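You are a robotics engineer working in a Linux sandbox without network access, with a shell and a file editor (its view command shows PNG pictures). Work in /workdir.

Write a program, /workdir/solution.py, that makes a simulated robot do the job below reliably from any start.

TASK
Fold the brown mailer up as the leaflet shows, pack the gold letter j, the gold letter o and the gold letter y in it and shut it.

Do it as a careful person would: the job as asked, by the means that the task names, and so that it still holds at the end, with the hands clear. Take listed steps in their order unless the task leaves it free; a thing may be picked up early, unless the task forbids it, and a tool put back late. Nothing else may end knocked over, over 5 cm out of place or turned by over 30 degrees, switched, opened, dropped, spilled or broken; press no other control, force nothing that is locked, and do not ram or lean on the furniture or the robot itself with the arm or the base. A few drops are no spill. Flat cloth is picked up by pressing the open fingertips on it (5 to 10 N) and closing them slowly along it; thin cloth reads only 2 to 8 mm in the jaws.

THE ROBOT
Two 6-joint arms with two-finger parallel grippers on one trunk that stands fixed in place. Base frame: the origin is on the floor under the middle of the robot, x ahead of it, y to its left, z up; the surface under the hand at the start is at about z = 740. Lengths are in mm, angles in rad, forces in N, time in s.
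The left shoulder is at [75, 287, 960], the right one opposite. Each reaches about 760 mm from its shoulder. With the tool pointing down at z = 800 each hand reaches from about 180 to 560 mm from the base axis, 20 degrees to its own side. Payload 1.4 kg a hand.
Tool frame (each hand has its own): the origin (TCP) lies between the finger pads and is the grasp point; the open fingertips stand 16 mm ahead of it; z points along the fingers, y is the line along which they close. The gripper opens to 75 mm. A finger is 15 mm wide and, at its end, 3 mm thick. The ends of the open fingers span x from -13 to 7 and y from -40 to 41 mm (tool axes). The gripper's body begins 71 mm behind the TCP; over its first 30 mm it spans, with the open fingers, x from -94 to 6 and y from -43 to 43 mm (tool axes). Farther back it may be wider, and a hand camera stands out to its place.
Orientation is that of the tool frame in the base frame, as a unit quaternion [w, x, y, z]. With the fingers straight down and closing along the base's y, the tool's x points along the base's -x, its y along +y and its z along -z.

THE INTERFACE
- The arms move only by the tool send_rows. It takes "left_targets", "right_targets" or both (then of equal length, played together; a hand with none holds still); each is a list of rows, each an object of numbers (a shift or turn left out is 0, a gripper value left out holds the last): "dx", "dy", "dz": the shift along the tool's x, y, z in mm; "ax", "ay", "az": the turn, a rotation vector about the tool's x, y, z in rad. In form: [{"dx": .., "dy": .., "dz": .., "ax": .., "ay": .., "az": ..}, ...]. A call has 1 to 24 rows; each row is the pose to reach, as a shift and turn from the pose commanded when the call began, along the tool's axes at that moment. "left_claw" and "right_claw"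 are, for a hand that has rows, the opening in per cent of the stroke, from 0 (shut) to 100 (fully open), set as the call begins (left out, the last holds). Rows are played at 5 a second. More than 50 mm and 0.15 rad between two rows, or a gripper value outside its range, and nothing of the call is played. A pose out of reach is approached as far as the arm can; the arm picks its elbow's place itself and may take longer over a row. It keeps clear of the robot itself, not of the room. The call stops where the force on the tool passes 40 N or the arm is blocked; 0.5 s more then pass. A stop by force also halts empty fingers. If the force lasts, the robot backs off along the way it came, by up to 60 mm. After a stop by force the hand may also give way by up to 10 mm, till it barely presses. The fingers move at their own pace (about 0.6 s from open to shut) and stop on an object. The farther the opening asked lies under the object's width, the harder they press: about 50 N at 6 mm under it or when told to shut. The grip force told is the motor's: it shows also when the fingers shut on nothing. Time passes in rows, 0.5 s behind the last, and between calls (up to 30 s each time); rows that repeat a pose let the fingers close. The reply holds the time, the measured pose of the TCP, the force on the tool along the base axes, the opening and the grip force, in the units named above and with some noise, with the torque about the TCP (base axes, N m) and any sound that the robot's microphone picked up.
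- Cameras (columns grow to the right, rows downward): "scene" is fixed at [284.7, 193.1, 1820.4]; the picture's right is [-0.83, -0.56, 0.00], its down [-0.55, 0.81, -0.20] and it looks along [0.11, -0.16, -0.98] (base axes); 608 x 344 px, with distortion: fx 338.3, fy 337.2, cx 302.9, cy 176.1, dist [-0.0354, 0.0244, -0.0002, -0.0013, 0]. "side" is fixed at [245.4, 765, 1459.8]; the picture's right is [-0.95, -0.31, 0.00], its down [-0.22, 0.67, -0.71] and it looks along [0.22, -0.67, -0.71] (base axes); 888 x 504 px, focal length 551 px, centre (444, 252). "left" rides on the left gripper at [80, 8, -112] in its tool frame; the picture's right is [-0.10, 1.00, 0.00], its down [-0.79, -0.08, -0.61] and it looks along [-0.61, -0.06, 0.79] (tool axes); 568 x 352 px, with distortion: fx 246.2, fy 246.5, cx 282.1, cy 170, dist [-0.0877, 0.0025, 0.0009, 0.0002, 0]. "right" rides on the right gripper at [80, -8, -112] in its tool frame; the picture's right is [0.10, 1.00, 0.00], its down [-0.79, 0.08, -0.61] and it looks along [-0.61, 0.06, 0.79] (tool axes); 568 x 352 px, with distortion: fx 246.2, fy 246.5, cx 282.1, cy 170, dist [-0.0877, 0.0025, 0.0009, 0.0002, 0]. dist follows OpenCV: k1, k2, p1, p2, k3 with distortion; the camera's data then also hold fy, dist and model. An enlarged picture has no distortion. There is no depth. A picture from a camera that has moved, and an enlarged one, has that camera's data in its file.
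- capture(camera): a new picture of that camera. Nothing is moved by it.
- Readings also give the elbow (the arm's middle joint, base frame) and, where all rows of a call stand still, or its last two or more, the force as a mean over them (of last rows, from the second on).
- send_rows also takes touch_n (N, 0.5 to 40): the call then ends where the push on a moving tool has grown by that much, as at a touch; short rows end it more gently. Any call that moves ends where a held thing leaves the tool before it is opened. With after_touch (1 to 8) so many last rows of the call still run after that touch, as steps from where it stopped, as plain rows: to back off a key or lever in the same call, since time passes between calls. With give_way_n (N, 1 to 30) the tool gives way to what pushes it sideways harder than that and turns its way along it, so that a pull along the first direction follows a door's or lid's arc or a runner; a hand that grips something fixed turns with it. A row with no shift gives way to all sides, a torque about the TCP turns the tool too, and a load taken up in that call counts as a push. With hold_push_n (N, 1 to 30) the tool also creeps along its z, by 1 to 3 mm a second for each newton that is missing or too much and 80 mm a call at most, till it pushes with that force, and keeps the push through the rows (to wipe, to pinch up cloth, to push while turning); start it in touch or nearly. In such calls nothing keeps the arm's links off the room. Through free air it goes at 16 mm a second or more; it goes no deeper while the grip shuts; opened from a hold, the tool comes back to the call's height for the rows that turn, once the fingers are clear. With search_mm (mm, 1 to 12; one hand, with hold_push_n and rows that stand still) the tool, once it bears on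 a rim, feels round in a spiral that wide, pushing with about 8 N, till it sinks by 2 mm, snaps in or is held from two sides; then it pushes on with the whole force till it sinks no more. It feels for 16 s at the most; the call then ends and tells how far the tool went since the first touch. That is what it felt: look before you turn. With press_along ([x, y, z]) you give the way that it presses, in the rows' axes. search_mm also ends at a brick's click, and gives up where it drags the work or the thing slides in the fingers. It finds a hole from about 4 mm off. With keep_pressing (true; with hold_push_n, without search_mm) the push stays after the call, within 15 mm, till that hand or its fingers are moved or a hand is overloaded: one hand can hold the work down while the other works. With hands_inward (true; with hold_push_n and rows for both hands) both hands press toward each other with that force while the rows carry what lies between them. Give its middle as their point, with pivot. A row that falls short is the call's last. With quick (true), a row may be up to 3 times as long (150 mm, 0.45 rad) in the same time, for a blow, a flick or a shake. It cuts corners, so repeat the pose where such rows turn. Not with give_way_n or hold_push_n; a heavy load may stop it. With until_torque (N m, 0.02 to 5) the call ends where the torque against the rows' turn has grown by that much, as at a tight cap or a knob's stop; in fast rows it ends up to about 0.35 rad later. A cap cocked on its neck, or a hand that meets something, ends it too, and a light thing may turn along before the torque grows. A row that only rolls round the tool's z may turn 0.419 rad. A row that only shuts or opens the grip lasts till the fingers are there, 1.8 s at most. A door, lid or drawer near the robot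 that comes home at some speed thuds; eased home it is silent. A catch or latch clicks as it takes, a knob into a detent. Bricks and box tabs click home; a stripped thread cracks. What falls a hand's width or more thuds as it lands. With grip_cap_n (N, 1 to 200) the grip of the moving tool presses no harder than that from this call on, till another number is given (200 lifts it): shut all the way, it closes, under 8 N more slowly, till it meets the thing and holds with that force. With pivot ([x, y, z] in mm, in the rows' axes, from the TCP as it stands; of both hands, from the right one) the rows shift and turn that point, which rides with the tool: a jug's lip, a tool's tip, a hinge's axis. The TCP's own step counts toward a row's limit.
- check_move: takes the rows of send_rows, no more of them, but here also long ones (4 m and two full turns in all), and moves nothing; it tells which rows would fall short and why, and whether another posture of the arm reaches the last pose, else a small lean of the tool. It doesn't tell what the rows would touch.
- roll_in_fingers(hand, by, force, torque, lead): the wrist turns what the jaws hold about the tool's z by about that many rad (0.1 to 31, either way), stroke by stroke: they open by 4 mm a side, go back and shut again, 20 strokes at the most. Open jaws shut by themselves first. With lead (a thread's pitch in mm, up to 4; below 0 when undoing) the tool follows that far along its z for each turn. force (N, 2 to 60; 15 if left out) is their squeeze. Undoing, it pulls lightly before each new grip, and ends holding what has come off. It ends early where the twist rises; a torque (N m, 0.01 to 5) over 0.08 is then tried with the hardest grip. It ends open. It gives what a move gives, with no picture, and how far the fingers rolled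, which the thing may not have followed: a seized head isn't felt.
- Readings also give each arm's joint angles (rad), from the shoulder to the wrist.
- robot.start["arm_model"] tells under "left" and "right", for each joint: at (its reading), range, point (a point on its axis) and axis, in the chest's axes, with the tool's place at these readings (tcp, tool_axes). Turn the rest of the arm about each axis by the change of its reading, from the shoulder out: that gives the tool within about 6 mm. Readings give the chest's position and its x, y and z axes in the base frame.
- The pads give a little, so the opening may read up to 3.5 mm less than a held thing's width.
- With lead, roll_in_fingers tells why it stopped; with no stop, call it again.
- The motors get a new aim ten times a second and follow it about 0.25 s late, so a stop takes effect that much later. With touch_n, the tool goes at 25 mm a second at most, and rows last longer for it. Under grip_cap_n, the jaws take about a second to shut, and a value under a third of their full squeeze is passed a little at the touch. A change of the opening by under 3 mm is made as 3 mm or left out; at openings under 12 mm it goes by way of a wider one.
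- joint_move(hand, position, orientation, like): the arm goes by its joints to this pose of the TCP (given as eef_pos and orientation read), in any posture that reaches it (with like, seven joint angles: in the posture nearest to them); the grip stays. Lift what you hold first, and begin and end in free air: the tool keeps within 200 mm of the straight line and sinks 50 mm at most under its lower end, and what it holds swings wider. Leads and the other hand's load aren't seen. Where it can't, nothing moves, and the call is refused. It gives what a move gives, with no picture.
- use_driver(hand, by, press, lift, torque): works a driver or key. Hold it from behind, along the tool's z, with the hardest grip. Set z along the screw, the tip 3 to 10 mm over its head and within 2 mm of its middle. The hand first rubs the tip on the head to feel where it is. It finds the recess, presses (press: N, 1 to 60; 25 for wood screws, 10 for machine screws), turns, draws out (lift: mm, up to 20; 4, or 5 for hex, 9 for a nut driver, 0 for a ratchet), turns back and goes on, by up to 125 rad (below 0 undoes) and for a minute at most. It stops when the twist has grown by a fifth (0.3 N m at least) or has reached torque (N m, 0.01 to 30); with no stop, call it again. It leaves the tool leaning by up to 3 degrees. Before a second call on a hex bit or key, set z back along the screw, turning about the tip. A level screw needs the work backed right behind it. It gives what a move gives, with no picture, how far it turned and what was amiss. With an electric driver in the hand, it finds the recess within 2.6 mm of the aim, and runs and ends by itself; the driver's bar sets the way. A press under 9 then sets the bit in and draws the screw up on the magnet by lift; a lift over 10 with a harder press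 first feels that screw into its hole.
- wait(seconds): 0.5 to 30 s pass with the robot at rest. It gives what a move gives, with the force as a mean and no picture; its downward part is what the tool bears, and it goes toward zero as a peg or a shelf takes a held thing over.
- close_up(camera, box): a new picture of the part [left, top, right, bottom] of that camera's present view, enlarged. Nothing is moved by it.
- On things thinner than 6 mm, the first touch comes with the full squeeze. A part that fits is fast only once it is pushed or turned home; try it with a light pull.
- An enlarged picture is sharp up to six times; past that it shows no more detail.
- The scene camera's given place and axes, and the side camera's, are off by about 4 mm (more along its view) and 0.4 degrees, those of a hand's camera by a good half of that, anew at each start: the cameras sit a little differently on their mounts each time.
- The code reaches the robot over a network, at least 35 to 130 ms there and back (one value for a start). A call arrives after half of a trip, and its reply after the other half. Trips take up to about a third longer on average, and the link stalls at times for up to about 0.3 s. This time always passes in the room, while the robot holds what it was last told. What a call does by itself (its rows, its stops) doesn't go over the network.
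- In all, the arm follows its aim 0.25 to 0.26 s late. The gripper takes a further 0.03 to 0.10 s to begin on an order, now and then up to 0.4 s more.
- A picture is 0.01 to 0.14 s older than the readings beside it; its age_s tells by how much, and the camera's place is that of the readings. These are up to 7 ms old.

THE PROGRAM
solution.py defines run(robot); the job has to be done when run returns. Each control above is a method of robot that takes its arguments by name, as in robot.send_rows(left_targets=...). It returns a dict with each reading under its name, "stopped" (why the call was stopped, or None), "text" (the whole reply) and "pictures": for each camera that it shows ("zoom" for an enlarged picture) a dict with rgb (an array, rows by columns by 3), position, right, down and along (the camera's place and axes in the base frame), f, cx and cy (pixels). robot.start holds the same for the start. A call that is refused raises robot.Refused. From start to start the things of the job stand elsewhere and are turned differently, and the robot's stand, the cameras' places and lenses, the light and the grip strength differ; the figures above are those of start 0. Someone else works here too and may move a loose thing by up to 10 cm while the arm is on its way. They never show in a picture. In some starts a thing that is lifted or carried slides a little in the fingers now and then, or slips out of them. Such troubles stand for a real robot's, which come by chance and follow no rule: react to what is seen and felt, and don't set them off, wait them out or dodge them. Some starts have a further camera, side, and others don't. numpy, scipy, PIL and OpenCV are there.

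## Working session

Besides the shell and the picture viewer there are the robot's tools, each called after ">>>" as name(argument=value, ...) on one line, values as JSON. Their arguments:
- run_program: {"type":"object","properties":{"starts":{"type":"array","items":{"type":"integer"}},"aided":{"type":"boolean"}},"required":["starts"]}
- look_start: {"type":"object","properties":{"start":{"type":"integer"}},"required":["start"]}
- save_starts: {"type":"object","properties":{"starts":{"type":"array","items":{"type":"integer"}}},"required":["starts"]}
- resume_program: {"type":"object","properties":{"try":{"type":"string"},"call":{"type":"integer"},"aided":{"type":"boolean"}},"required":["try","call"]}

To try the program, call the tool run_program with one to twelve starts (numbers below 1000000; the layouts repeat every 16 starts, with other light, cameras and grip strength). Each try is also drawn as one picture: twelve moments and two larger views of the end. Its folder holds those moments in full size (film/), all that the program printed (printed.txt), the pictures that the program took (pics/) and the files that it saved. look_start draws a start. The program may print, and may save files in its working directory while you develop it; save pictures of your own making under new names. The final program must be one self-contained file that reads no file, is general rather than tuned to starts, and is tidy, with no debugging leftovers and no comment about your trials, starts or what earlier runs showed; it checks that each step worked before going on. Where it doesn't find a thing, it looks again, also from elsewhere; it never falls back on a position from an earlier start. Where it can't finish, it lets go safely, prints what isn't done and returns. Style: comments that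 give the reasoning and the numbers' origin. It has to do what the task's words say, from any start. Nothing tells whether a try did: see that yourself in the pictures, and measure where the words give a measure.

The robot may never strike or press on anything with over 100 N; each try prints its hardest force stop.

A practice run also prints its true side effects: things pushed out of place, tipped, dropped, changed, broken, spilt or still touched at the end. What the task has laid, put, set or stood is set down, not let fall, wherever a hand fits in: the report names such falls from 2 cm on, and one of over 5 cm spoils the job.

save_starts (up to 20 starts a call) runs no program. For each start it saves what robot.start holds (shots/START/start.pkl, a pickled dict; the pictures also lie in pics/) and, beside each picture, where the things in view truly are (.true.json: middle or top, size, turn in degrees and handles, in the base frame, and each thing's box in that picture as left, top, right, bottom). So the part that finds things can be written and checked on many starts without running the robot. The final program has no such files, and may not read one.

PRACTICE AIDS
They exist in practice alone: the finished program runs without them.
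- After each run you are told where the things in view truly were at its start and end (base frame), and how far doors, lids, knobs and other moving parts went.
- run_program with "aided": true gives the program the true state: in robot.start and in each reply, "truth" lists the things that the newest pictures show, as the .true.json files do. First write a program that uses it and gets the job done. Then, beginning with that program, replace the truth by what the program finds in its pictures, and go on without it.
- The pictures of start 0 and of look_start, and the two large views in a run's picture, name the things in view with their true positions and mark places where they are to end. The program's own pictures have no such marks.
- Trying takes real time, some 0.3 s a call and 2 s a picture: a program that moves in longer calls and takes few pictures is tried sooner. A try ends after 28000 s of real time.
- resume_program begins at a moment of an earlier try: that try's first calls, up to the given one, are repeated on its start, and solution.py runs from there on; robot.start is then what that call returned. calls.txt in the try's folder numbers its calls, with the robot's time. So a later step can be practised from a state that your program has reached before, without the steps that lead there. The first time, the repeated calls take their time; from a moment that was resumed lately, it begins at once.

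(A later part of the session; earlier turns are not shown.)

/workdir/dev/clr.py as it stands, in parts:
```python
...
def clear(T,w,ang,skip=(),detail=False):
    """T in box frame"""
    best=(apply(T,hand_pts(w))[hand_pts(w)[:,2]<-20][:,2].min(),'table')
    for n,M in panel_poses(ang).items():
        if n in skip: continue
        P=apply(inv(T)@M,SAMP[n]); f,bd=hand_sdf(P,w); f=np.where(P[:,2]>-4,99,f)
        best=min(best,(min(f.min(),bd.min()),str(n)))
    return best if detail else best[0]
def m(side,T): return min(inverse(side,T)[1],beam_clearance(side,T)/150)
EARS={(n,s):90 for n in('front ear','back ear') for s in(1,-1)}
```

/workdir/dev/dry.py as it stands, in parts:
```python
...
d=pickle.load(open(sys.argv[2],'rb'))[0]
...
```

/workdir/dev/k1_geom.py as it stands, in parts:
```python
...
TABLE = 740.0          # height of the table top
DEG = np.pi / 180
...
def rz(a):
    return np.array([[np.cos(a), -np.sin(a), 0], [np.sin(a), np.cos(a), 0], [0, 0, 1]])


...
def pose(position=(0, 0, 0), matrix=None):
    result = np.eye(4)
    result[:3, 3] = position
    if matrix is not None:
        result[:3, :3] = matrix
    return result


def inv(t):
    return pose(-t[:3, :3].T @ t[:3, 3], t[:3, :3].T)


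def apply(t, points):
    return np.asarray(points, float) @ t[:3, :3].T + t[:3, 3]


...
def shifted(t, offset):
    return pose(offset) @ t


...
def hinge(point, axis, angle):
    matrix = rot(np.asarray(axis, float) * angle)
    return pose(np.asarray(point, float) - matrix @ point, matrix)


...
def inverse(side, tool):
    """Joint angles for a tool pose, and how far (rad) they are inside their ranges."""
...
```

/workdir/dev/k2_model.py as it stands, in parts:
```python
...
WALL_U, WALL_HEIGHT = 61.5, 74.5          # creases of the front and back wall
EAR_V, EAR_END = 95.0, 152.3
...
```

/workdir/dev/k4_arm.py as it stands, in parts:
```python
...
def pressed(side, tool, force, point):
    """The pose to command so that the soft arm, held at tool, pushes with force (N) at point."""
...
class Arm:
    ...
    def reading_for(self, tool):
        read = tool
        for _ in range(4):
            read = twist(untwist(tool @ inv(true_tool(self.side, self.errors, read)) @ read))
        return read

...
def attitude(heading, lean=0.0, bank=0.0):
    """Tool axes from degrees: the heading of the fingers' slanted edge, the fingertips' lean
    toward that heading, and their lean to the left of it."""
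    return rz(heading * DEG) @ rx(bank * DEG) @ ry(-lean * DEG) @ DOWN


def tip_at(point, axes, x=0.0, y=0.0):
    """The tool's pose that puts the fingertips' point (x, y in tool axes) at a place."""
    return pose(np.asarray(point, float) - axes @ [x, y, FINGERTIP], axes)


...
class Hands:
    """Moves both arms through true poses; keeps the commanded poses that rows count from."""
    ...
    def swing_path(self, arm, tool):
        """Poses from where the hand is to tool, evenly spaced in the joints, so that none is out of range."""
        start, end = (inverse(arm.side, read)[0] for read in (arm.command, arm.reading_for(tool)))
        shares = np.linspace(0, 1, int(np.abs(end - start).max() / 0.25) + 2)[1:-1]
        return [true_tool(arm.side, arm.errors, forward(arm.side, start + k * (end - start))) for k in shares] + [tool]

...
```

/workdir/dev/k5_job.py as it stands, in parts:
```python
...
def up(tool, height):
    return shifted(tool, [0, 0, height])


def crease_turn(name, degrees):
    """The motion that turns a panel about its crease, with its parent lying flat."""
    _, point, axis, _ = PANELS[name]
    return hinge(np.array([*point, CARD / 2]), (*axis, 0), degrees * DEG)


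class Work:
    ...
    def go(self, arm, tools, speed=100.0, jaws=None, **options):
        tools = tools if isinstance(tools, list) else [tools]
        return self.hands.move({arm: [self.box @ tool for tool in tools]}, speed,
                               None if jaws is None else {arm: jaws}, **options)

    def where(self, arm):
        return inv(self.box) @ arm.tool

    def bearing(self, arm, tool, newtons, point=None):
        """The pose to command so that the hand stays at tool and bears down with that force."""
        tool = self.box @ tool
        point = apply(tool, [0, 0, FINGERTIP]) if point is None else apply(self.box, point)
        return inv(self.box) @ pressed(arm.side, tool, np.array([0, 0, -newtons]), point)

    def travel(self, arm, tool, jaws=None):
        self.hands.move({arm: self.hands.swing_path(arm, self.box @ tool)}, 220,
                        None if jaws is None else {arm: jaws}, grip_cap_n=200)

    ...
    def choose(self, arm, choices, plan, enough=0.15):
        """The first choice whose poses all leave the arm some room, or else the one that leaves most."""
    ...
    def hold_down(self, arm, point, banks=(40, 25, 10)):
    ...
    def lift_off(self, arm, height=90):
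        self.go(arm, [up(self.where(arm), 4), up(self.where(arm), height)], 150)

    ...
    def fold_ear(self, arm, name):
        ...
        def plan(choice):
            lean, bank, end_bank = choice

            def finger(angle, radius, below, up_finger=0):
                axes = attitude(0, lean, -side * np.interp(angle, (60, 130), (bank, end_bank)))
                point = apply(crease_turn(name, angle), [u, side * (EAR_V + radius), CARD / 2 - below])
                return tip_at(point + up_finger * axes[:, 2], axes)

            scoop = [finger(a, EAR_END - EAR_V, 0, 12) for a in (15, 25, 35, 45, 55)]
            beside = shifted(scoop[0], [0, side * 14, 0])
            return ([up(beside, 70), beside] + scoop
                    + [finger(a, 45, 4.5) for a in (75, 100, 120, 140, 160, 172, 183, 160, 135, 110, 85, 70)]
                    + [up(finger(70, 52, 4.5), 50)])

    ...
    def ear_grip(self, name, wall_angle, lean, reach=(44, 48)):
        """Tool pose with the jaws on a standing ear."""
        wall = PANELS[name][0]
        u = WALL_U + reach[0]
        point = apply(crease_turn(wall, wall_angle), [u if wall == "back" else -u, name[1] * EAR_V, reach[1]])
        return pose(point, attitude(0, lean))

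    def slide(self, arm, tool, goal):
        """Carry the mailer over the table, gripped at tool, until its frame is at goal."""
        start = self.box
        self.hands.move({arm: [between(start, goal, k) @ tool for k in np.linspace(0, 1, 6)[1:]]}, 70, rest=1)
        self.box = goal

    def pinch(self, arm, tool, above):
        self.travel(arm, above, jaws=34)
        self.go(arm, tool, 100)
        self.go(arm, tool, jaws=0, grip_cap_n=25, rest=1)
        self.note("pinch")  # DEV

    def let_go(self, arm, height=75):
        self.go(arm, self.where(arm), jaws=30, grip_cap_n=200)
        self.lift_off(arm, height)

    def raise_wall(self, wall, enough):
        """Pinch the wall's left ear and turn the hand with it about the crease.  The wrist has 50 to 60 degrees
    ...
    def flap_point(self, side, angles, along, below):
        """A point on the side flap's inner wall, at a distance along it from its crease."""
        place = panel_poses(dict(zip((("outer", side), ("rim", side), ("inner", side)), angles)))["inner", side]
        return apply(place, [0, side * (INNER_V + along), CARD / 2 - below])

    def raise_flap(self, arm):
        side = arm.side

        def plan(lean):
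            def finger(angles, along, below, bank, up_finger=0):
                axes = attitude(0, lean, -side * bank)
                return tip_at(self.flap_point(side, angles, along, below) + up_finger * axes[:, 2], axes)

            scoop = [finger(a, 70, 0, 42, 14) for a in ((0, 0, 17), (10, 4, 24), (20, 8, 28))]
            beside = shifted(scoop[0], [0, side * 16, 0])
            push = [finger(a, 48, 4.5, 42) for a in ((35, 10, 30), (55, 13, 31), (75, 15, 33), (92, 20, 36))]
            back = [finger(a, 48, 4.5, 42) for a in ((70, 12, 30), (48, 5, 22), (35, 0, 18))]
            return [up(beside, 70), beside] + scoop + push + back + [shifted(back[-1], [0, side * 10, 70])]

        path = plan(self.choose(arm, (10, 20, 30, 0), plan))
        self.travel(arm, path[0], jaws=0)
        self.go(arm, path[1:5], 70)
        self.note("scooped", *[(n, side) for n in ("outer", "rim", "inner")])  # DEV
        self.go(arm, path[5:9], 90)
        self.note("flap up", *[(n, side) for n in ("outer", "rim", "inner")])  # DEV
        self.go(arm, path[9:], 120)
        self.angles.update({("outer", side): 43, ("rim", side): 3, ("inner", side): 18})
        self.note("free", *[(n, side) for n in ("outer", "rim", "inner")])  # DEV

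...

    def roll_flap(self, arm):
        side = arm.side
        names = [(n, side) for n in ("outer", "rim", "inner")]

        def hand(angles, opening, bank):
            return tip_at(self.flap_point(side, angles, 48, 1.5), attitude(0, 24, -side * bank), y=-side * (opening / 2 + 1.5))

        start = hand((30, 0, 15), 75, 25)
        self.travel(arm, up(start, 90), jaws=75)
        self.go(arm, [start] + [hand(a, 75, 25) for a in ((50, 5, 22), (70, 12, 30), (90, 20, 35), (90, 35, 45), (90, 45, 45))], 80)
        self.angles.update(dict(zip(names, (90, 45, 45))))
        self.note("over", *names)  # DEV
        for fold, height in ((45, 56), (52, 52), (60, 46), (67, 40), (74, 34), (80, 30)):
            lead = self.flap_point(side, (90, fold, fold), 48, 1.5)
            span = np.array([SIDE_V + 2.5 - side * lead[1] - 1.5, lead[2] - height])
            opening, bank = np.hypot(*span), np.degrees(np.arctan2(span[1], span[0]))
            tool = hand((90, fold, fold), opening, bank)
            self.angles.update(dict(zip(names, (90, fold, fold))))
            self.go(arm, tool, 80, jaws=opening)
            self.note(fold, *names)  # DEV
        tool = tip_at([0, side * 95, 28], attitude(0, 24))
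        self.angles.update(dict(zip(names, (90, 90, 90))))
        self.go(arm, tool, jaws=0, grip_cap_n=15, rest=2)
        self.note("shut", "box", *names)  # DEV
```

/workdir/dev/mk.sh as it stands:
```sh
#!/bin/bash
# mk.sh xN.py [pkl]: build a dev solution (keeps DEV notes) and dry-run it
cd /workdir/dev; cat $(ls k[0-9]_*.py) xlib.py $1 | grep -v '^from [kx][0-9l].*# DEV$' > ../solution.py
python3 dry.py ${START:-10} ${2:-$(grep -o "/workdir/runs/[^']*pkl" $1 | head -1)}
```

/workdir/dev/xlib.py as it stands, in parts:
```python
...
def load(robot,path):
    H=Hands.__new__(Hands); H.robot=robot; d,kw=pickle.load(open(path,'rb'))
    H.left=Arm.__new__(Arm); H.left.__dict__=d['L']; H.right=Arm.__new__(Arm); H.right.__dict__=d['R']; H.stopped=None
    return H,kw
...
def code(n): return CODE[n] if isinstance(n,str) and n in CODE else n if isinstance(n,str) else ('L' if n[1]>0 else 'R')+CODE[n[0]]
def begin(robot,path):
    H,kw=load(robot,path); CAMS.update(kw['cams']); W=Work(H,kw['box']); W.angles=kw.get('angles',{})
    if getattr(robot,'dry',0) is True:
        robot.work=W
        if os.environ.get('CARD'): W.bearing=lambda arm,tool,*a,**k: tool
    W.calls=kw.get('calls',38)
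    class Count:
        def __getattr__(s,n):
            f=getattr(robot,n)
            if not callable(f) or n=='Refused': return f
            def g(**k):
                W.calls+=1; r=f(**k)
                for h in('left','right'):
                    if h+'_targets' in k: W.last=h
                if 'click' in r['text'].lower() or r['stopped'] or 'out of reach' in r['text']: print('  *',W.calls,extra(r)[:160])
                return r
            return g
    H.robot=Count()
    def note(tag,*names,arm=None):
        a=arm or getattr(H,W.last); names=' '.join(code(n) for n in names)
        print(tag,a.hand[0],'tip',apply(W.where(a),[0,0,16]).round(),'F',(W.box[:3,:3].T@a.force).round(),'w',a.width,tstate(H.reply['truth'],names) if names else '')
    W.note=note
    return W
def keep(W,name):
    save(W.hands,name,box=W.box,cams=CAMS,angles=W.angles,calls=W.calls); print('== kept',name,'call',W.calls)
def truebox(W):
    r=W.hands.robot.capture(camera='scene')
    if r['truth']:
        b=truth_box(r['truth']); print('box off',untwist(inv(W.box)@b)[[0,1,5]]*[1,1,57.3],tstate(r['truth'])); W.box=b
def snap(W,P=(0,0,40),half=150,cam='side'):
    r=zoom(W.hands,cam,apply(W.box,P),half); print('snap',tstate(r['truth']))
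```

View /workdir/pics/m.png

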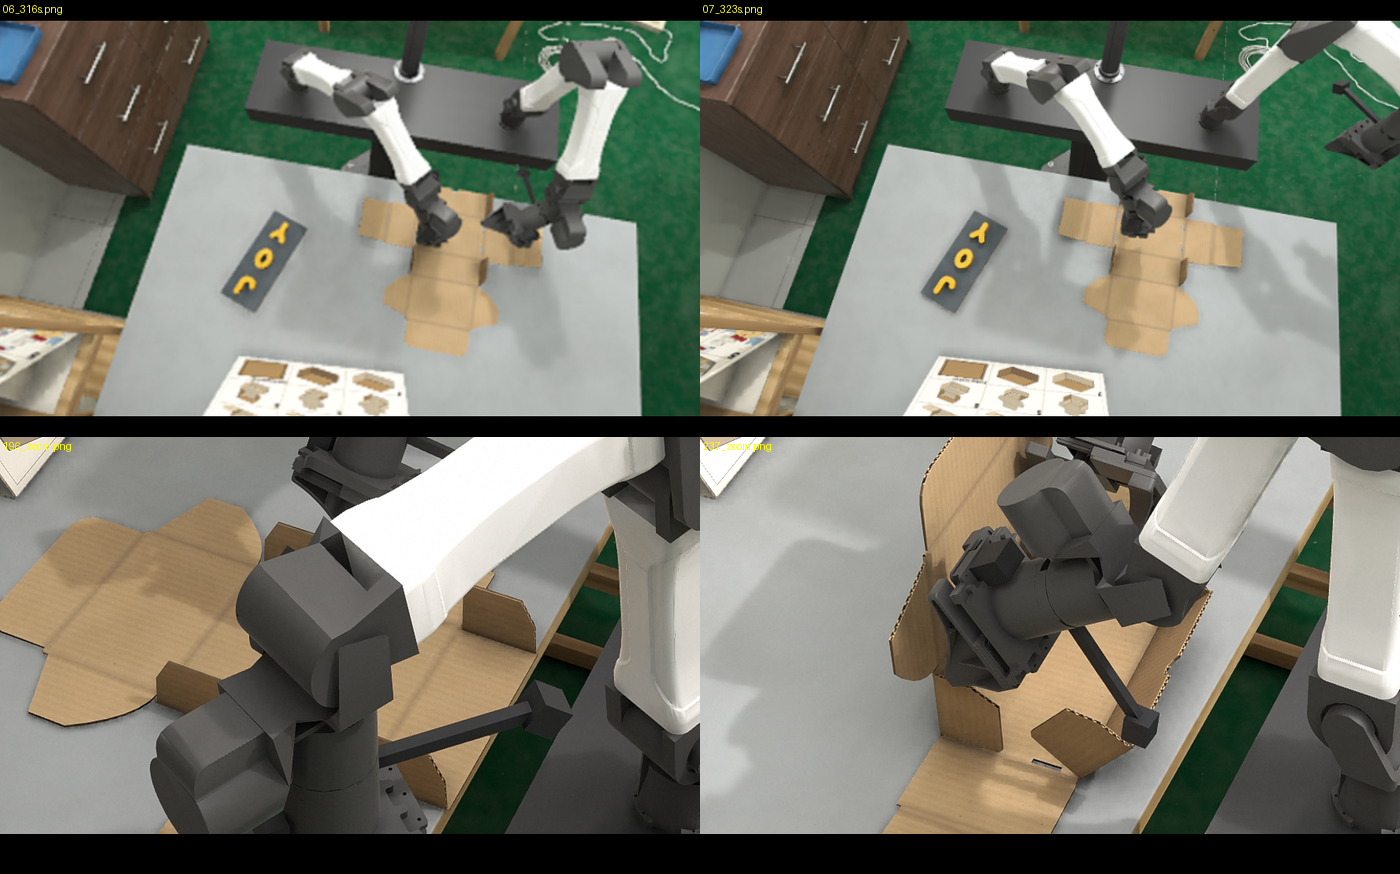

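```bash
cd /workdir/dev; python3 - <<'E'
s=open('k5_job.py').read()
s=s.replace("""            scoop = [finger(a, 70, 0, 42, 14) for a in ((0, 0, 17), (10, 4, 24), (20, 8, 28))]
            beside = shifted(scoop[0], [0, side * 16, 0])""","""            scoop = [finger(a, 70, 0, 42, 14) for a in ((0, 0, 10), (2, 1, 19), (10, 4, 24), (20, 8, 28))]
            beside = shifted(scoop[0], [0, side * 28, 0])""").replace("self.go(arm, path[1:5], 70)","self.go(arm, path[1:6], 70)").replace("self.go(arm, path[5:9], 90)","self.go(arm, path[6:10], 90)").replace("self.go(arm, path[9:], 120)","self.go(arm, path[10:], 120)")
s=s.replace("beside = shifted(scoop[0], [0, side * 14, 0])","beside = shifted(scoop[0], [0, side * 18, 0])")
s=s.replace("""self.note("flap up", *[""","""self.note("flap up", "box", *[""").replace('self.note("over", *names)','self.note("rolled", "box", *names)')
open('k5_job.py','w').write(s)
E
cat > x10.py <<'E'
from xlib import *  # DEV
def run(robot):
    W=begin(robot,'/workdir/runs/024_start10/d.pkl'); L,R=W.left,W.right
    W.angles.update({('outer',1):0,('rim',1):0,('inner',1):16})
    W.lift_off(L,60); truebox(W); W.stage='flap'
    W.raise_flap(L); truebox(W); snap(W,half=130); keep(W,'e')
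    W.stage='roll'; W.roll_flap(L); snap(W,half=130)
    W.go(L,up(W.where(L),-6),20,rest=2); W.note('down',"box",*[(n,1) for n in('outer','rim','inner')])
    W.let_go(L); W.note('off',"box",*[(n,1) for n in('outer','rim','inner')]); snap(W,half=130); keep(W,'f')
E
CARD=1 ./mk.sh x10.py 2>&1 | grep -v ' -[12] call' | grep -v ' r card'; echo; ./mk.sh x10.py
```

```text
!! flap travel 686 l card ('wing', 1) -0 call 2 
!! roll roll_flap 730 l card ('inner', 1) -8 call 9 
!! roll roll_flap 743 l card ('back ear', 1) 0 call 16 
!! roll roll_flap 743 l card ('outer', 1) -3 call 16 
!! roll roll_flap 743 l card ('rim', 1) -4 call 16 
!! roll roll_flap 743 l card ('inner', 1) -4 call 16 
!! roll run l card ('outer', 1) -3 call 18 
!! roll run l card ('rim', 1) -4 call 18 
!! roll run l card ('inner', 1) -4 call 18 
dry ok, calls 22
dry ok, calls 22
```

>>> resume_program(try="runs/024_start10", call=195, aided=true)

```text
start 10: the program ran to its end; ended at 433 s after 22 calls; force stops 1, the hardest at 40 N; side effects: none; picture: runs/025_start10/film.png
truly, at the start (base frame, mm): brown mailer middle [358.0, 60.0, 741.0], turned -82.0 degrees; gold letter j middle [638.0, -323.0, 757.0], turned -109.0 degrees; brown mailer inside top [362.0, 60.0, 743.0], turned -82.0 degrees; gold letter o middle [554.0, -295.0, 757.0], turned -109.0 degrees; gold letter y middle [471.0, -267.0, 757.0], turned -109.0 degrees; brown mailer front wall middle [260.0, 46.0, 741.0], turned to 0.0 degrees (shut 90.0, open 0.0); brown mailer right front ear middle [278.0, -75.0, 741.0], turned to 0.0 degrees (shut 90.0, open 0.0); brown mailer right outer wall middle [376.0, -75.0, 741.0], turned to 0.0 degrees (shut 90.0, open 0.0); brown mailer left front ear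 middle [245.0, 168.0, 741.0], turned to -0.0 degrees (shut 90.0, open 0.0); brown mailer right wall top middle [382.0, -116.0, 741.0], turned to 0.0 degrees (shut 90.0, open 0.0); brown mailer left outer wall middle [340.0, 194.0, 741.0], turned to 0.0 degrees (shut 90.0, open 0.0); brown mailer back wall middle [456.0, 73.0, 741.0], turned to -0.0 degrees (shut 90.0, open 0.0); brown mailer right back ear middle [471.0, -49.0, 741.0], turned to 0.0 degrees (shut 90.0, open 0.0); brown mailer right inner wall middle [387.0, -156.0, 741.0], turned to 0.0 degrees (shut 90.0, open 0.0); brown mailer left wall top middle [335.0, 235.0, 741.0], turned to 0.0 degrees (shut 90.0, open 0.0); brown mailer left back ear middle [439.0, 194.0, 741.0], turned to 0.0 degrees (shut 90.0, open 0.0)
truly, at the end (base frame, mm): brown mailer middle [345.0, -113.0, 764.0], turned -89.0 degrees; gold letter j middle [638.0, -323.0, 757.0], turned -109.0 degrees; brown mailer inside top [349.0, -113.0, 764.0], turned -89.0 degrees; gold letter o middle [554.0, -295.0, 757.0], turned -109.0 degrees; gold letter y middle [471.0, -267.0, 757.0], turned -109.0 degrees; brown mailer left inner wall middle [345.0, 102.0, 776.0], turned to 19.2 degrees (shut 90.0, open 0.0); brown mailer left wall top middle [341.0, 63.0, 764.0], turned to 0.5 degrees (shut 90.0, open 0.0); brown mailer left outer wall middle [342.0, 23.0, 764.0], turned to -0.0 degrees (shut 90.0, open 0.0); brown mailer left back ear middle [430.0, -8.0, 775.0], turned to 70.6 degrees (shut 90.0, open 0.0); brown mailer left front ear middle [298.0, -10.0, 829.0], turned to 69.8 degrees (shut 90.0, open 0.0); brown mailer left lid wing middle [532.0, 5.0, 771.0], turned to 0.8 degrees (shut 90.0, open 0.0); brown mailer back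 wall middle [439.0, -112.0, 750.0], turned to 33.9 degrees (shut 90.0, open 0.0); brown mailer front wall middle [275.0, -115.0, 821.0], turned to 49.2 degrees (shut 90.0, open 0.0); brown mailer lid middle [534.0, -110.0, 771.0], turned to -1.5 degrees (shut 90.0, open 0.0); brown mailer right back ear middle [433.0, -207.0, 777.0], turned to 89.2 degrees (shut 90.0, open 0.0); brown mailer tuck flap middle [626.0, -108.0, 789.0], turned to 0.1 degrees (shut 90.0, open 0.0)
truly, parts that move: brown mailer front wall turns from 90 (shut) to 0 (open) degrees: 0 at the start, -0.1 to 89.8 on the way, 49.2 at the end; brown mailer right front ear turns from 90 (shut) to 0 (open) degrees: 0 at the start, 0 to 172 on the way, 83.4 at the end; brown mailer right outer wall turns from 90 (shut) to 0 (open) degrees: 0 at the start, 0 to 0.5 on the way, 0.2 at the end; brown mailer left front ear turns from 90 (shut) to 0 (open) degrees: -0 at the start, -0 to 89.8 on the way, 69.8 at the end; brown mailer right wall top turns from 90 (shut) to 0 (open) degrees: 0 at the start, -0.6 to 0 on the way, -0.6 at the end; brown mailer left outer wall turns from 90 (shut) to 0 (open) degrees: 0 at the start, -0.1 to 7.3 on the way, -0 at the end; brown mailer back wall turns from 90 (shut) to 0 (open) degrees: -0 at the start, -0.2 to 87.8 on the way, 33.9 at the end; brown mailer right back ear turns from 90 (shut) to 0 (open) degrees: 0 at the start, 0 to 97.5 on the way, 89.2 at the end
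adings are from after the stop); the
scooped l tip [ -0. 249.   9.] F [1. 0. 1.] w 0.0 Li=15 Lo=0 Lt=-0
flap up l tip [  1.  59. 103.] F [ 2.  3. -1.] w 0.0 box[356, 19, 785] y1 t36 Li=26 Lo=7 Lt=5
free l tip [ -0. 206. 149.] F [-1. -2. -0.] w 0.0 Lo=-0 Li=18 Lt=0
box off [ -29.3 -176.7   -1. ] box[356, 16, 779] y2 t36 B=37 F=50 Lbe=70 Lfe=66 Li=18 Lid=-1 Lo=-0 Lt=0 Lw=1 Rbe=90 Rfe=83
snap box[356, 16, 779] y2 t36 B=37 F=50 Lbe=70 Lfe=66 Li=18 Lid=-1 Lo=-0 Lt=0 Lw=1 Rbe=90 Rfe=83
== kept e call 202
rolled l tip [ -1. 110.  49.] F [-1. 10.  2.] w 74.4 box[341, -81, 767] y-1 t24 Li=18 Lo=0 Lt=1
45 l tip [ -2. 105.  49.] F [-1.  9.  2.] w 59.6 Li=19 Lo=1 Lt=1
52 l tip [ -3. 110.  43.] F [-0. 11.  2.] w 55.9 Li=18 Lo=-0 Lt=1
  * 207 left hand out of reach, approached as far as the arm can: row 2 (row 2: the arm would meet the other arm; short by 6.0 mm and 0.07 rad) | stops so far: 1, the h
60 l tip [ -3. 109.  41.] F [ 0. 10.  2.] w 50.3 Li=18 Lo=-0 Lt=1
  * 208 left hand out of reach, approached as far as the arm can: row 1 (row 1: the arm would meet the other arm; short by 15.0 mm and 0.035 rad) | stops so far: 1, the
67 l tip [ -4. 106.  41.] F [ 0. 10.  2.] w 42.5 Li=20 Lo=0 Lt=2
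  * 209 left hand out of reach, approached as far as the arm can: row 1 (row 1: the arm would meet the other arm; short by 12.0 mm and 0.035 rad) | stops so far: 1, the
74 l tip [ -5. 103.  41.] F [-2.  8.  1.] w 34.0 Li=23 Lo=1 Lt=3
  * 210 left hand out of reach, approached as far as the arm can: row 1 (row 1: the arm would meet the other arm; short by 10.0 mm and 0.052 rad) | stops so far: 1, the
80 l tip [ -5. 102.  42.] F [-0.  9.  2.] w 26.3 Li=25 Lo=3 Lt=4
  * 211 left hand out of reach, approached as far as the arm can: row 1 (row 1: the arm would meet the other arm; short by 9.0 mm and 0.105 rad) | stops so far: 1, the 
shut l tip [ -5. 100.  42.] F [-1.  9.  7.] w 13.7 box[343, -96, 742] y-2 t0 Li=44 Lo=-0 Lt=9
snap box[343, -96, 742] y-2 t0 B=34 F=49 Lbe=71 Lfe=70 Li=44 Lid=-1 Lo=-0 Lt=9 Lw=1 Rbe=89 Tk=0
  * 213 left hand out of reach, approached as far as the arm can: row 1 (row 1: the arm would meet the other arm; short by 3.0 mm and 0.0 rad) | stops so far: 1, the ha
down l tip [ -5. 100.  42.] F [-1. 11.  5.] w 13.7 box[343, -96, 742] y-2 t0 Li=44 Lo=-0 Lt=9
off l tip [-20. 122.  94.] F [ 3.  6. -8.] w 28.9 box[345, -113, 764] y1 t21 Li=19 Lo=-0 Lt=0
snap box[345, -113, 764] y1 t21 B=34 F=49 Lbe=71 Lfe=70 Li=19 Lid=-2 Lo=-0 Lt=0 Lw=1 Rbe=89 Tk=0
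== kept f call 216
```

```bash
cd /workdir/runs/025_start10; head -8 printed.txt | cut -c1-420; sed -n 194,200p calls.txt
```

```text
box off [-5.  0.  3.] box[376, 194, 741] y3 t0 B=88 F=52 Lbe=88 Lid=-0 Lw=1 Rbe=98 Rfe=84 Ro=0 Rt=-1 Rw=0 Tk=0
  * 198 stops so far: 1, the hardest at 40 N | stopped in row 10 (left hand): the force on the tool passed its limit at 40 N (the readings are from after the stop); the
scooped l tip [ -0. 249.   9.] F [1. 0. 1.] w 0.0 Li=15 Lo=0 Lt=-0
flap up l tip [  1.  59. 103.] F [ 2.  3. -1.] w 0.0 box[356, 19, 785] y1 t36 Li=26 Lo=7 Lt=5
free l tip [ -0. 206. 149.] F [-1. -2. -0.] w 0.0 Lo=-0 Li=18 Lt=0
box off [ -29.3 -176.7   -1. ] box[356, 16, 779] y2 t36 B=37 F=50 Lbe=70 Lfe=66 Li=18 Lid=-1 Lo=-0 Lt=0 Lw=1 Rbe=90 Rfe=83
snap box[356, 16, 779] y2 t36 B=37 F=50 Lbe=70 Lfe=66 Li=18 Lid=-1 Lo=-0 Lt=0 Lw=1 Rbe=90 Rfe=83
== kept e call 202
194 401.4 s send_rows
195 401.5 s close_up
196 402.7 s send_rows
197 402.7 s capture
198 406.1 s send_rows
199 408.6 s send_rows
200 412.4 s send_rows
```

View /workdir/runs/025_start10/film.png

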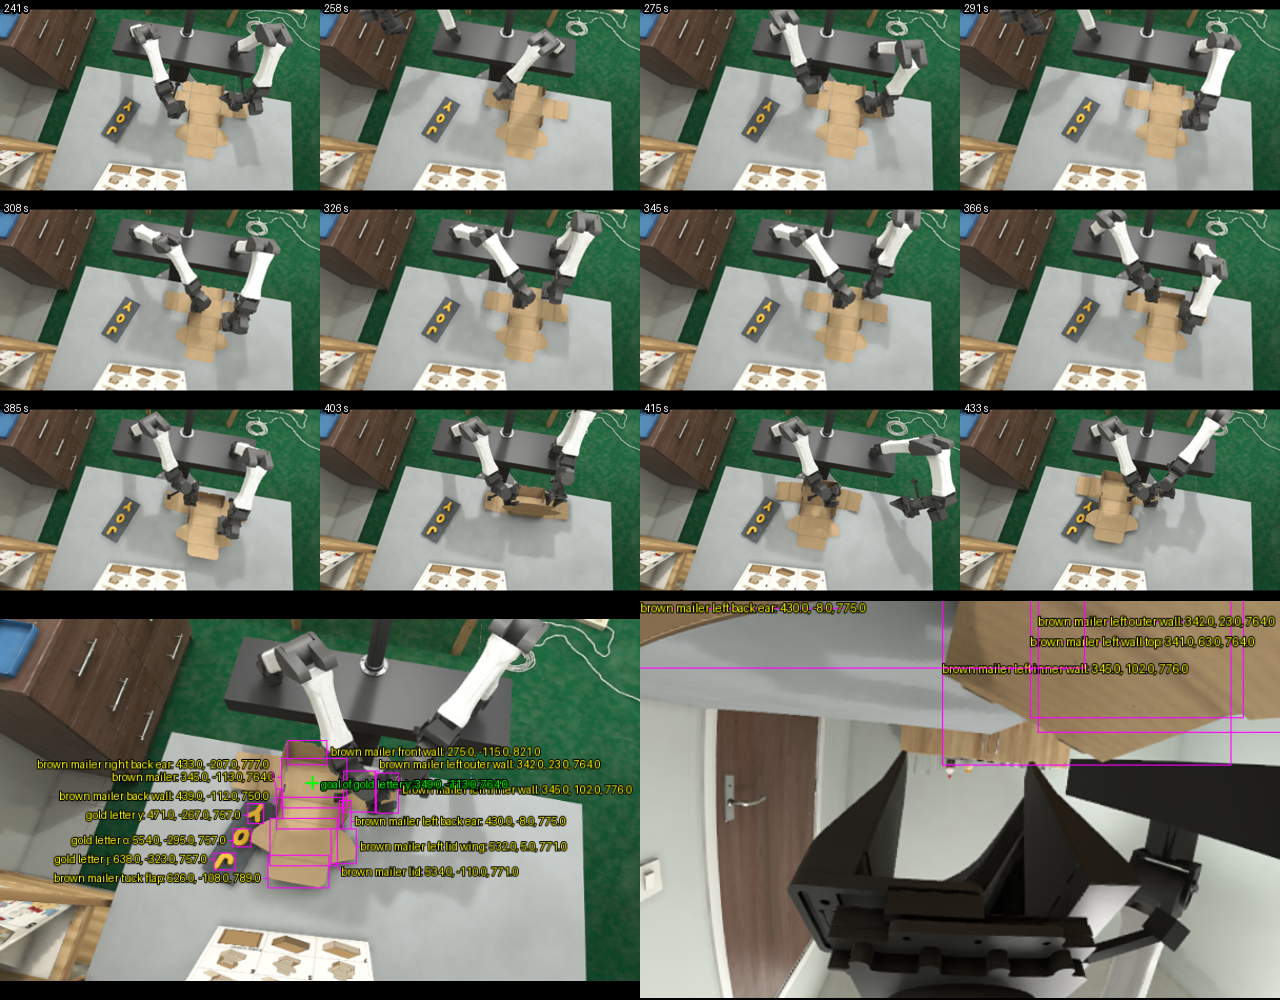

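```bash
cd /workdir/dev
cat > t5.py <<'E'
from clr import *
def ranges(box,wall,side,arm):
    sg=1 if wall=='back' else -1; out=[]
    for a in (0,30,60,90):
        p=apply(crease_turn(wall,a),[sg*(WALL_U+54),95*side,34])
        ok=[l for l in range(-60,71,2) if m(arm,box@pose(p,attitude(0,l)))>.08]
        out.append('[%d,%d]'%(ok[0],ok[-1]) if ok else '-')
    return ''.join(out)
for cx,cy in ((380,120),(380,160),(380,200),(380,240),(380,290)):
  for yaw in (0,20,30,40,50):
    box=pose([cx,cy,TABLE],rz(yaw*DEG))
    h=[round(float(m(-1,box@pose(np.array([0,-95,72.6])-attitude(-90,l)@[-6-22*.78,0,16-22*.63],attitude(-90,l)))),2) for l in (-30,-39)]
    hl=[round(float(m(1,box@pose(np.array([0,95,72.6])-attitude(90,l)@[-6-22*.78,0,16-22*.63],attitude(90,l)))),2) for l in (-30,-39)]
    print(cx,cy,yaw,'Rhold',h,'Lhold',hl,'F',ranges(box,'front',1,1),'B',ranges(box,'back',1,1))
E
python3 t5.py
```

```text
380 120 0 Rhold [-0.19, -0.2] Lhold [0.55, 0.64] F [-54,8][-46,18][-40,26][-34,36] B [-8,70][-12,70][-18,70][-24,68]
380 120 20 Rhold [0.26, 0.29] Lhold [0.11, 0.17] F [-60,4][-58,16][-52,22][-46,26] B [-20,70][-24,70][-28,70][-34,70]
380 120 30 Rhold [0.3, 0.3] Lhold [-0.14, -0.11] F [-60,4][-60,16][-60,22][-54,24] B [-28,70][-30,70][-36,70][-42,70]
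380 120 40 Rhold [0.03, -0.03] Lhold [-0.43, -0.41] F [-60,6][-60,16][-60,22][-60,24] B [-36,70][-40,70][-44,70][-52,70]
380 120 50 Rhold [-0.23, -0.31] Lhold [-0.74, -0.73] F [-60,4][-60,18][-60,24][-60,26] B [-48,70][-50,70][-56,70][-60,68]
380 160 0 Rhold [-0.27, -0.29] Lhold [0.69, 0.79] F [-54,8][-48,18][-40,26][-36,36] B [-8,70][-14,70][-18,70][-26,66]
380 160 20 Rhold [0.18, 0.2] Lhold [0.29, 0.37] F [-60,4][-58,16][-50,22][-46,26] B [-20,70][-22,70][-28,70][-34,70]
380 160 30 Rhold [0.18, 0.19] Lhold [0.05, 0.11] F [-60,4][-60,16][-58,22][-52,24] B [-26,70][-28,70][-34,70][-40,70]
380 160 40 Rhold [-0.1, -0.12] Lhold [-0.22, -0.18] F [-60,6][-60,16][-60,22][-60,24] B [-34,70][-36,70][-42,70][-48,70]
380 160 50 Rhold [-0.37, -0.43] Lhold [-0.53, -0.51] F [-60,4][-60,18][-60,24][-60,26] B [-44,70][-46,70][-52,70][-58,70]
380 200 0 Rhold [-0.34, -0.36] Lhold [0.75, 0.68] F [-56,8][-48,18][-40,26][-36,36] B [-10,70][-14,70][-20,70][-26,66]
380 200 20 Rhold [0.11, 0.12] Lhold [0.46, 0.47] F [-60,4][-58,16][-50,22][-44,26] B [-20,68][-22,70][-26,68][-34,66]
380 200 30 Rhold [0.04, 0.07] Lhold [0.24, 0.31] F [-60,4][-60,16][-56,22][-50,24] B [-24,70][-28,70][-32,70][-38,70]
380 200 40 Rhold [-0.24, -0.25] Lhold [-0.01, 0.05] F [-60,6][-60,16][-60,22][-58,24] B [-32,70][-34,70][-38,70][-46,70]
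380 200 50 Rhold [-0.51, -0.56] Lhold [-0.3, -0.25] F [-60,4][-60,18][-60,24][-60,26] B [-40,70][-42,70][-48,70][-54,70]
380 240 0 Rhold [-0.4, -0.43] Lhold [0.66, 0.56] F [-54,8][-48,18][-40,26][-36,36] B [-10,70][-14,70][-20,70][-26,66]
380 240 20 Rhold [0.04, 0.04] Lhold [0.48, 0.47] F [-60,4][-56,16][-48,22][-42,26] B [-18,68][-20,68][-26,68][-32,64]
380 240 30 Rhold [-0.11, -0.07] Lhold [0.33, 0.31] F [-60,4][-60,16][-54,22][-48,24] B [-22,68][-26,70][-30,68][-36,62]
380 240 40 Rhold [-0.39, -0.39] Lhold [0.19, 0.17] F [-60,6][-60,16][-60,22][-54,24] B [-28,68][-30,70][-36,70][-42,68]
380 240 50 Rhold [-0.67, -0.71] Lhold [-0.07, -0.0] F [-60,4][-60,18][-60,24][-60,26] B [-36,70][-38,70][-42,70][-50,70]
380 290 0 Rhold [-0.47, -0.49] Lhold [0.54, 0.42] F [-54,8][-46,18][-40,26][-34,36] B [-8,70][-12,70][-18,70][-24,68]
380 290 20 Rhold [-0.06, -0.04] Lhold [0.48, 0.47] F [-60,4][-52,16][-46,22][-40,26] B [-16,68][-18,70][-24,68][-30,64]
380 290 30 Rhold [-0.32, -0.26] Lhold [0.33, 0.31] F [-60,4][-58,16][-50,22][-44,24] B [-20,68][-22,68][-26,68][-34,62]
380 290 40 Rhold [-0.6, -0.58] Lhold [0.19, 0.17] F [-60,6][-60,16][-54,22][-50,24] B [-24,68][-26,68][-32,68][-38,60]
380 290 50 Rhold [-0.88, -0.9] Lhold [0.08, 0.05] F [-60,4][-60,18][-60,24][-56,26] B [-30,68][-32,70][-38,70][-44,66]
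```

```bash
cd /workdir/dev; grep -n "198" ../runs/025_start10/printed.txt | head -2; cat > t6.py <<'E'
from clr import *
import pickle
d,kw=pickle.load(open('/workdir/runs/024_start10/d.pkl','rb'))
A=Arm.__new__(Arm); A.__dict__=d['L']; H=Hands.__new__(Hands)
A.command=A.reading_for(up(A.tool,60)); box=pose([376,194,740],rz(3*DEG))
np.set_printoptions(precision=2,suppress=True)
for lean in (10,20):
    T=box@tip_at([0,270,76],attitude(0,lean,-42))
    for t in H.swing_path(A,T): print(apply(inv(box)@t,[0,0,16]),inverse(1,A.reading_for(t))[0],clear(inv(box)@t,0,{**EARS,'back':88,'front':52},detail=True))
E
python3 t6.py; python3 -c "
import json;print(open('/workdir/runs/025_start10/printed.txt').read()[:900])"
```

```text
2:  * 198 stops so far: 1, the hardest at 40 N | stopped in row 10 (left hand): the force on the tool passed its limit at 40 N (the readings are from after the stop); the
[ 48.94 121.74 130.1 ] [ 0.07 -0.04  2.43 -0.    0.05  0.05] (np.float64(8.68067765736834), "('wing', 1)")
[ 49.2  149.64 112.19] [0.18 0.11 2.25 0.21 0.15 0.17] (np.float64(-2.782853759272611), "('wing', 1)")
[ 44.26 176.77  97.63] [0.3  0.27 2.07 0.43 0.25 0.29] (np.float64(11.667492745855451), "('wing', 1)")
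[ 35.52 202.32  86.78] [0.41 0.42 1.9  0.65 0.35 0.4 ] (np.float64(39.05583081324335), "('wing', 1)")
[ 24.43 226.09  79.74] [0.52 0.58 1.72 0.86 0.45 0.52] (np.float64(64.21900944964194), "('wing', 1)")
[ 12.28 248.39  76.3 ] [0.63 0.73 1.54 1.08 0.55 0.64] (np.float64(91.15715777035966), "('wing', 1)")
[  0. 270.  76.] [0.75 0.89 1.36 1.3  0.65 0.76] (np.float64(95.89129997782382), 'table')
[ 46.33 125.94 126.49] [ 0.1  -0.04  2.44 -0.    0.09  0.06] (np.float64(10.564075620814753), "('wing', 1)")
[ 43.2  157.36 106.35] [0.24 0.12 2.27 0.21 0.22 0.19] (np.float64(1.7672344724104918), "('wing', 1)")
[ 34.96 187.23  91.17] [0.38 0.28 2.09 0.43 0.35 0.32] (np.float64(28.038504832835468), "('wing', 1)")
[ 23.87 215.27  81.29] [0.52 0.44 1.92 0.64 0.49 0.45] (np.float64(60.09960997904619), "('wing', 1)")
[ 11.85 242.31  76.5 ] [0.66 0.6  1.75 0.86 0.62 0.58] (np.float64(89.3424471661719), "('wing', 1)")
[ -0. 270.  76.] [0.8  0.76 1.58 1.07 0.76 0.71] (np.float64(93.60728945586304), 'table')
box off [-5.  0.  3.] box[376, 194, 741] y3 t0 B=88 F=52 Lbe=88 Lid=-0 Lw=1 Rbe=98 Rfe=84 Ro=0 Rt=-1 Rw=0 Tk=0
  * 198 stops so far: 1, the hardest at 40 N | stopped in row 10 (left hand): the force on the tool passed its limit at 40 N (the readings are from after the stop); the
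scooped l tip [ -0. 249.   9.] F [1. 0. 1.] w 0.0 Li=15 Lo=0 Lt=-0
flap up l tip [  1.  59. 103.] F [ 2.  3. -1.] w 0.0 box[356, 19, 785] y1 t36 Li=26 Lo=7 Lt=5
free l tip [ -0. 206. 149.] F [-1. -2. -0.] w 0.0 Lo=-0 Li=18 Lt=0
box off [ -29.3 -176.7   -1. ] box[356, 16, 779] y2 t36 B=37 F=50 Lbe=70 Lfe=66 Li=18 Lid=-1 Lo=-0 Lt=0 Lw=1 Rbe=90 Rfe=83
snap box[356, 16, 779] y2 t36 B=37 F=50 Lbe=70 Lfe=66 Li=18 Lid=-1 Lo=-0 Lt=0 Lw=1 Rbe=90 Rfe=83
== kept e call 202
rolled l tip [ -1. 110.  49.] F [-1. 10.  2.] w 74.4 box[341, -81, 767] y-1 t24 Li=18 Lo=0 Lt=1
45 l tip [ -2. 105.  49.] F [-1.  9.  2.] w 59.6 Li=19 Lo
```

```bash
cd /workdir/dev
python3 - <<'E'
s=open('k5_job.py').read()
a=s.index("    def raise_flap("); b=s.index("    def roll_flap(")
s=s[:a]+'''    def raise_flap(self, arm, peak):
        side = arm.side
        rest = 0.6 * (peak - 15) - 2

        def plan(lean):
            def finger(angles, along, below, up_finger=0):
                axes = attitude(0, lean, -side * 42)
                return tip_at(self.flap_point(side, angles, along, below) + up_finger * axes[:, 2], axes)

            scoop = [finger(a, 70, 0, 14) for a in ((0, 0, 15), (3, 1, 20), (10, 4, 24), (20, 8, 28))]
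            beside = shifted(scoop[0], [0, side * 28, 0])
            push = [finger((a, 5 + a / 8, 27 + a / 10), 48, 4.5) for a in np.linspace(35, peak, 4)]
            back = [finger(a, 48, 4.5) for a in ((peak - 20, 10, 28), (rest + 3, 4, 22), (rest - 8, 0, 18))]
            return [up(beside, 70), beside] + scoop + push + back + [shifted(back[-1], [0, side * 45, 20]),
                                                                     shifted(back[-1], [0, side * 45, 80])]

        path = plan(self.choose(arm, (10, 20, 30, 0), plan))
        self.travel(arm, path[0], jaws=0)
        self.go(arm, path[1:6], 70)
        self.note("scooped", *[(n, side) for n in ("outer", "rim", "inner")])  # DEV
        self.go(arm, path[6:10], 90)
        self.note("flap up", "box", *[(n, side) for n in ("outer", "rim", "inner")])  # DEV
        self.go(arm, path[10:], 120)
        self.angles.update({("outer", side): rest, ("rim", side): 1, ("inner", side): 22})
        self.note("free", *[(n, side) for n in ("outer", "rim", "inner")])  # DEV

    def prop_walls(self):
        """The left hand raises each wall in turn; the right hand's fingers take it over, lying across its ear."""
        holder, helper = self.right, self.left
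        axes = attitude(-90, -38)
        edge = np.array([-27, 0, -1])

        def finger(angle, tilt, newtons):
            spot = apply(crease_turn("front", angle), [-WALL_U - 70.9, -EAR_V, 27])
            tool = hinge(spot, V, -tilt * DEG) @ pose(spot - axes @ (edge + [0, -35.5, 0]), axes)
            return self.bearing(holder, tool, newtons, spot + [0 if tilt else 35, 0, 0])

        self.raise_wall("front", 74)
        angle = self.angles["front"]
        self.travel(holder, up(finger(angle, 10, 0), 45), jaws=66)
        self.go(holder, [up(finger(angle, 10, 0), 10), finger(angle, 10, 7)], 50, rest=1)
        self.note("front held", "box", "front", ("front ear", -1))  # DEV
        self.let_go(helper, 50)
        self.go(holder, [finger(a, 10, 9) for a in np.linspace(angle, 92, 4)], 40, rest=1)
        self.angles["front"] = 90
        self.note("front up", "box", "front", ("front ear", -1))  # DEV
        self.raise_wall("back", 86)
        self.go(holder, finger(92, 0, 16), 30, rest=1)
        for _ in range(2):
            self.note("both held", "box", "front", "back", ("front ear", -1), ("back ear", -1))  # DEV
            here = self.where(holder)
            self.go(holder, self.bearing(holder, here, 16, apply(here, edge)), 30, rest=1)
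        self.let_go(helper, 50)
        self.angles["back"] = 90
        self.note("helper off", "box", "front", "back", "lid", ("front ear", 1), ("back ear", 1))  # DEV

'''+s[b:]
s=s.replace("for a in (15, 25, 35, 45, 55)]","for a in (18, 27, 36, 45, 55)]")
s=s.replace("""        self.travel(arm, up(start, 90), jaws=75)
""","""        self.travel(arm, up(start, 130), jaws=75)
""")
open('k5_job.py','w').write(s)
E
sed -i "s/W.calls=kw.get('calls',38)/W.calls=call or kw.get('calls',38)/; s/def begin(robot,path):/def begin(robot,path,call=None):/" xlib.py
cat > x10.py <<'E'
from xlib import *  # DEV
def run(robot):
    W=begin(robot,'/workdir/runs/024_start10/c.pkl'); L,R=W.left,W.right
    note=W.note; W.note=lambda t,*a,**k: note(t,*a,**k) if t not in('grip','hold','raised','scooped','pinch','free') else None
    W.angles.update({('outer',1):0,('rim',1):0,('inner',1):16})
    W.stage='flapL'; W.hold_down(R,[-10,-20,3],(25,12)); W.raise_flap(L,92); W.lift_off(R)
    W.stage='flapR'; W.travel(R,tip_at([0,-250,120],attitude(0,20,42))); W.hold_down(L,[-10,20,3],(25,12)); W.raise_flap(R,52); W.lift_off(L); truebox(W)
    W.stage='slide'; g=W.ear_grip(('back ear',1),0,15); W.pinch(L,g,up(g,70)); W.slide(L,g,pose([380,190,TABLE],rz(22*DEG))); W.let_go(L)
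    truebox(W); keep(W,'c')
    W.stage='prop'; W.prop_walls(); W.lift_off(L,50); truebox(W); keep(W,'d')
    W.stage='roll'; W.roll_flap(L); keep(W,'e'); snap(W,half=130)
    W.go(L,up(W.where(L),-6),20,rest=2); W.note('down',"box",*[(n,1) for n in('outer','rim','inner')])
    W.let_go(L); W.note('off',"box",*[(n,1) for n in('outer','rim','inner')]); snap(W,half=130); keep(W,'f')
E
CARD=1 ./mk.sh x10.py 2>&1 | grep -v ' -[12] call' ; echo; ./mk.sh x10.py
```

```text
!! slide slide 622 l card ('back ear', 1) -3 call 19 
!! prop prop_walls 718 r card ('wing', -1) -9 call 57 
!! prop prop_walls 722 r card ('wing', -1) -9 call 58 
!! roll travel 735 l card tuck -0 call 64 
!! roll roll_flap 736 l beam -5 call 65 
!! roll roll_flap 736 l card ('inner', 1) -7 call 65 
!! roll roll_flap 749 l card ('back ear', 1) 0 call 72 
!! roll roll_flap 749 l card ('outer', 1) -3 call 72 
!! roll roll_flap 749 l card ('rim', 1) -4 call 72 
!! roll roll_flap 749 l card ('inner', 1) -4 call 72 
!! roll run l card ('outer', 1) -3 call 74 
!! roll run l card ('rim', 1) -4 call 74 
!! roll run l card ('inner', 1) -4 call 74 
dry ok, calls 78
!! roll roll_flap 736 l beam -5 call 65 
dry ok, calls 78
```

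```bash
cd /workdir/dev; python3 - <<'E'
s=open('k5_job.py').read()
s=s.replace("""            return tip_at(self.flap_point(side, angles, 48, 1.5), attitude(0, 24, -side * bank), y=-side * (opening / 2 + 1.5))""","""            axes = attitude(0, np.interp(angles[0], (40, 75), (8, 24)), -side * bank)
            return tip_at(self.flap_point(side, angles, 48, 1.5), axes, y=-side * (opening / 2 + 1.5))""")
open('k5_job.py','w').write(s)
E
CARD=1 ./mk.sh x10.py 2>&1 | grep -v ' -[12] call' | grep -v "roll_flap 750\|roll run"; echo; ./mk.sh x10.py
```

```text
!! slide slide 622 l card ('back ear', 1) -3 call 19 
!! prop prop_walls 718 r card ('wing', -1) -9 call 57 
!! prop prop_walls 722 r card ('wing', -1) -9 call 58 
!! roll travel 736 l card tuck -6 call 64 
!! roll travel 736 l card ('wing', 1) 1 call 64 
!! roll roll_flap 737 l card ('inner', 1) -7 call 65 
dry ok, calls 78
dry ok, calls 78
```

```bash
cd /workdir/dev; python3 - <<'E'
s=open('k5_job.py').read()
s=s.replace("""        self.let_go(helper, 50)
        self.angles["back"] = 90
""","""        self.let_go(helper, 100)
        self.angles["back"] = 90
        self.go(helper, shifted(self.where(helper), [0, 110, 15]), 150)
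""")
open('k5_job.py','w').write(s)
E
sed -i 's/W.prop_walls(); W.lift_off(L,50);/W.prop_walls();/' x10.py
CARD=1 ./mk.sh x10.py 2>&1 | grep -v ' -[12] call' | grep -v "roll_flap 751\|roll run"; echo; ./mk.sh x10.py
```

```text
!! slide slide 622 l card ('back ear', 1) -3 call 19 
!! prop prop_walls 718 r card ('wing', -1) -9 call 57 
!! prop prop_walls 722 r card ('wing', -1) -9 call 58 
!! roll roll_flap 738 l card ('inner', 1) -7 call 65 
dry ok, calls 78
dry ok, calls 78
```

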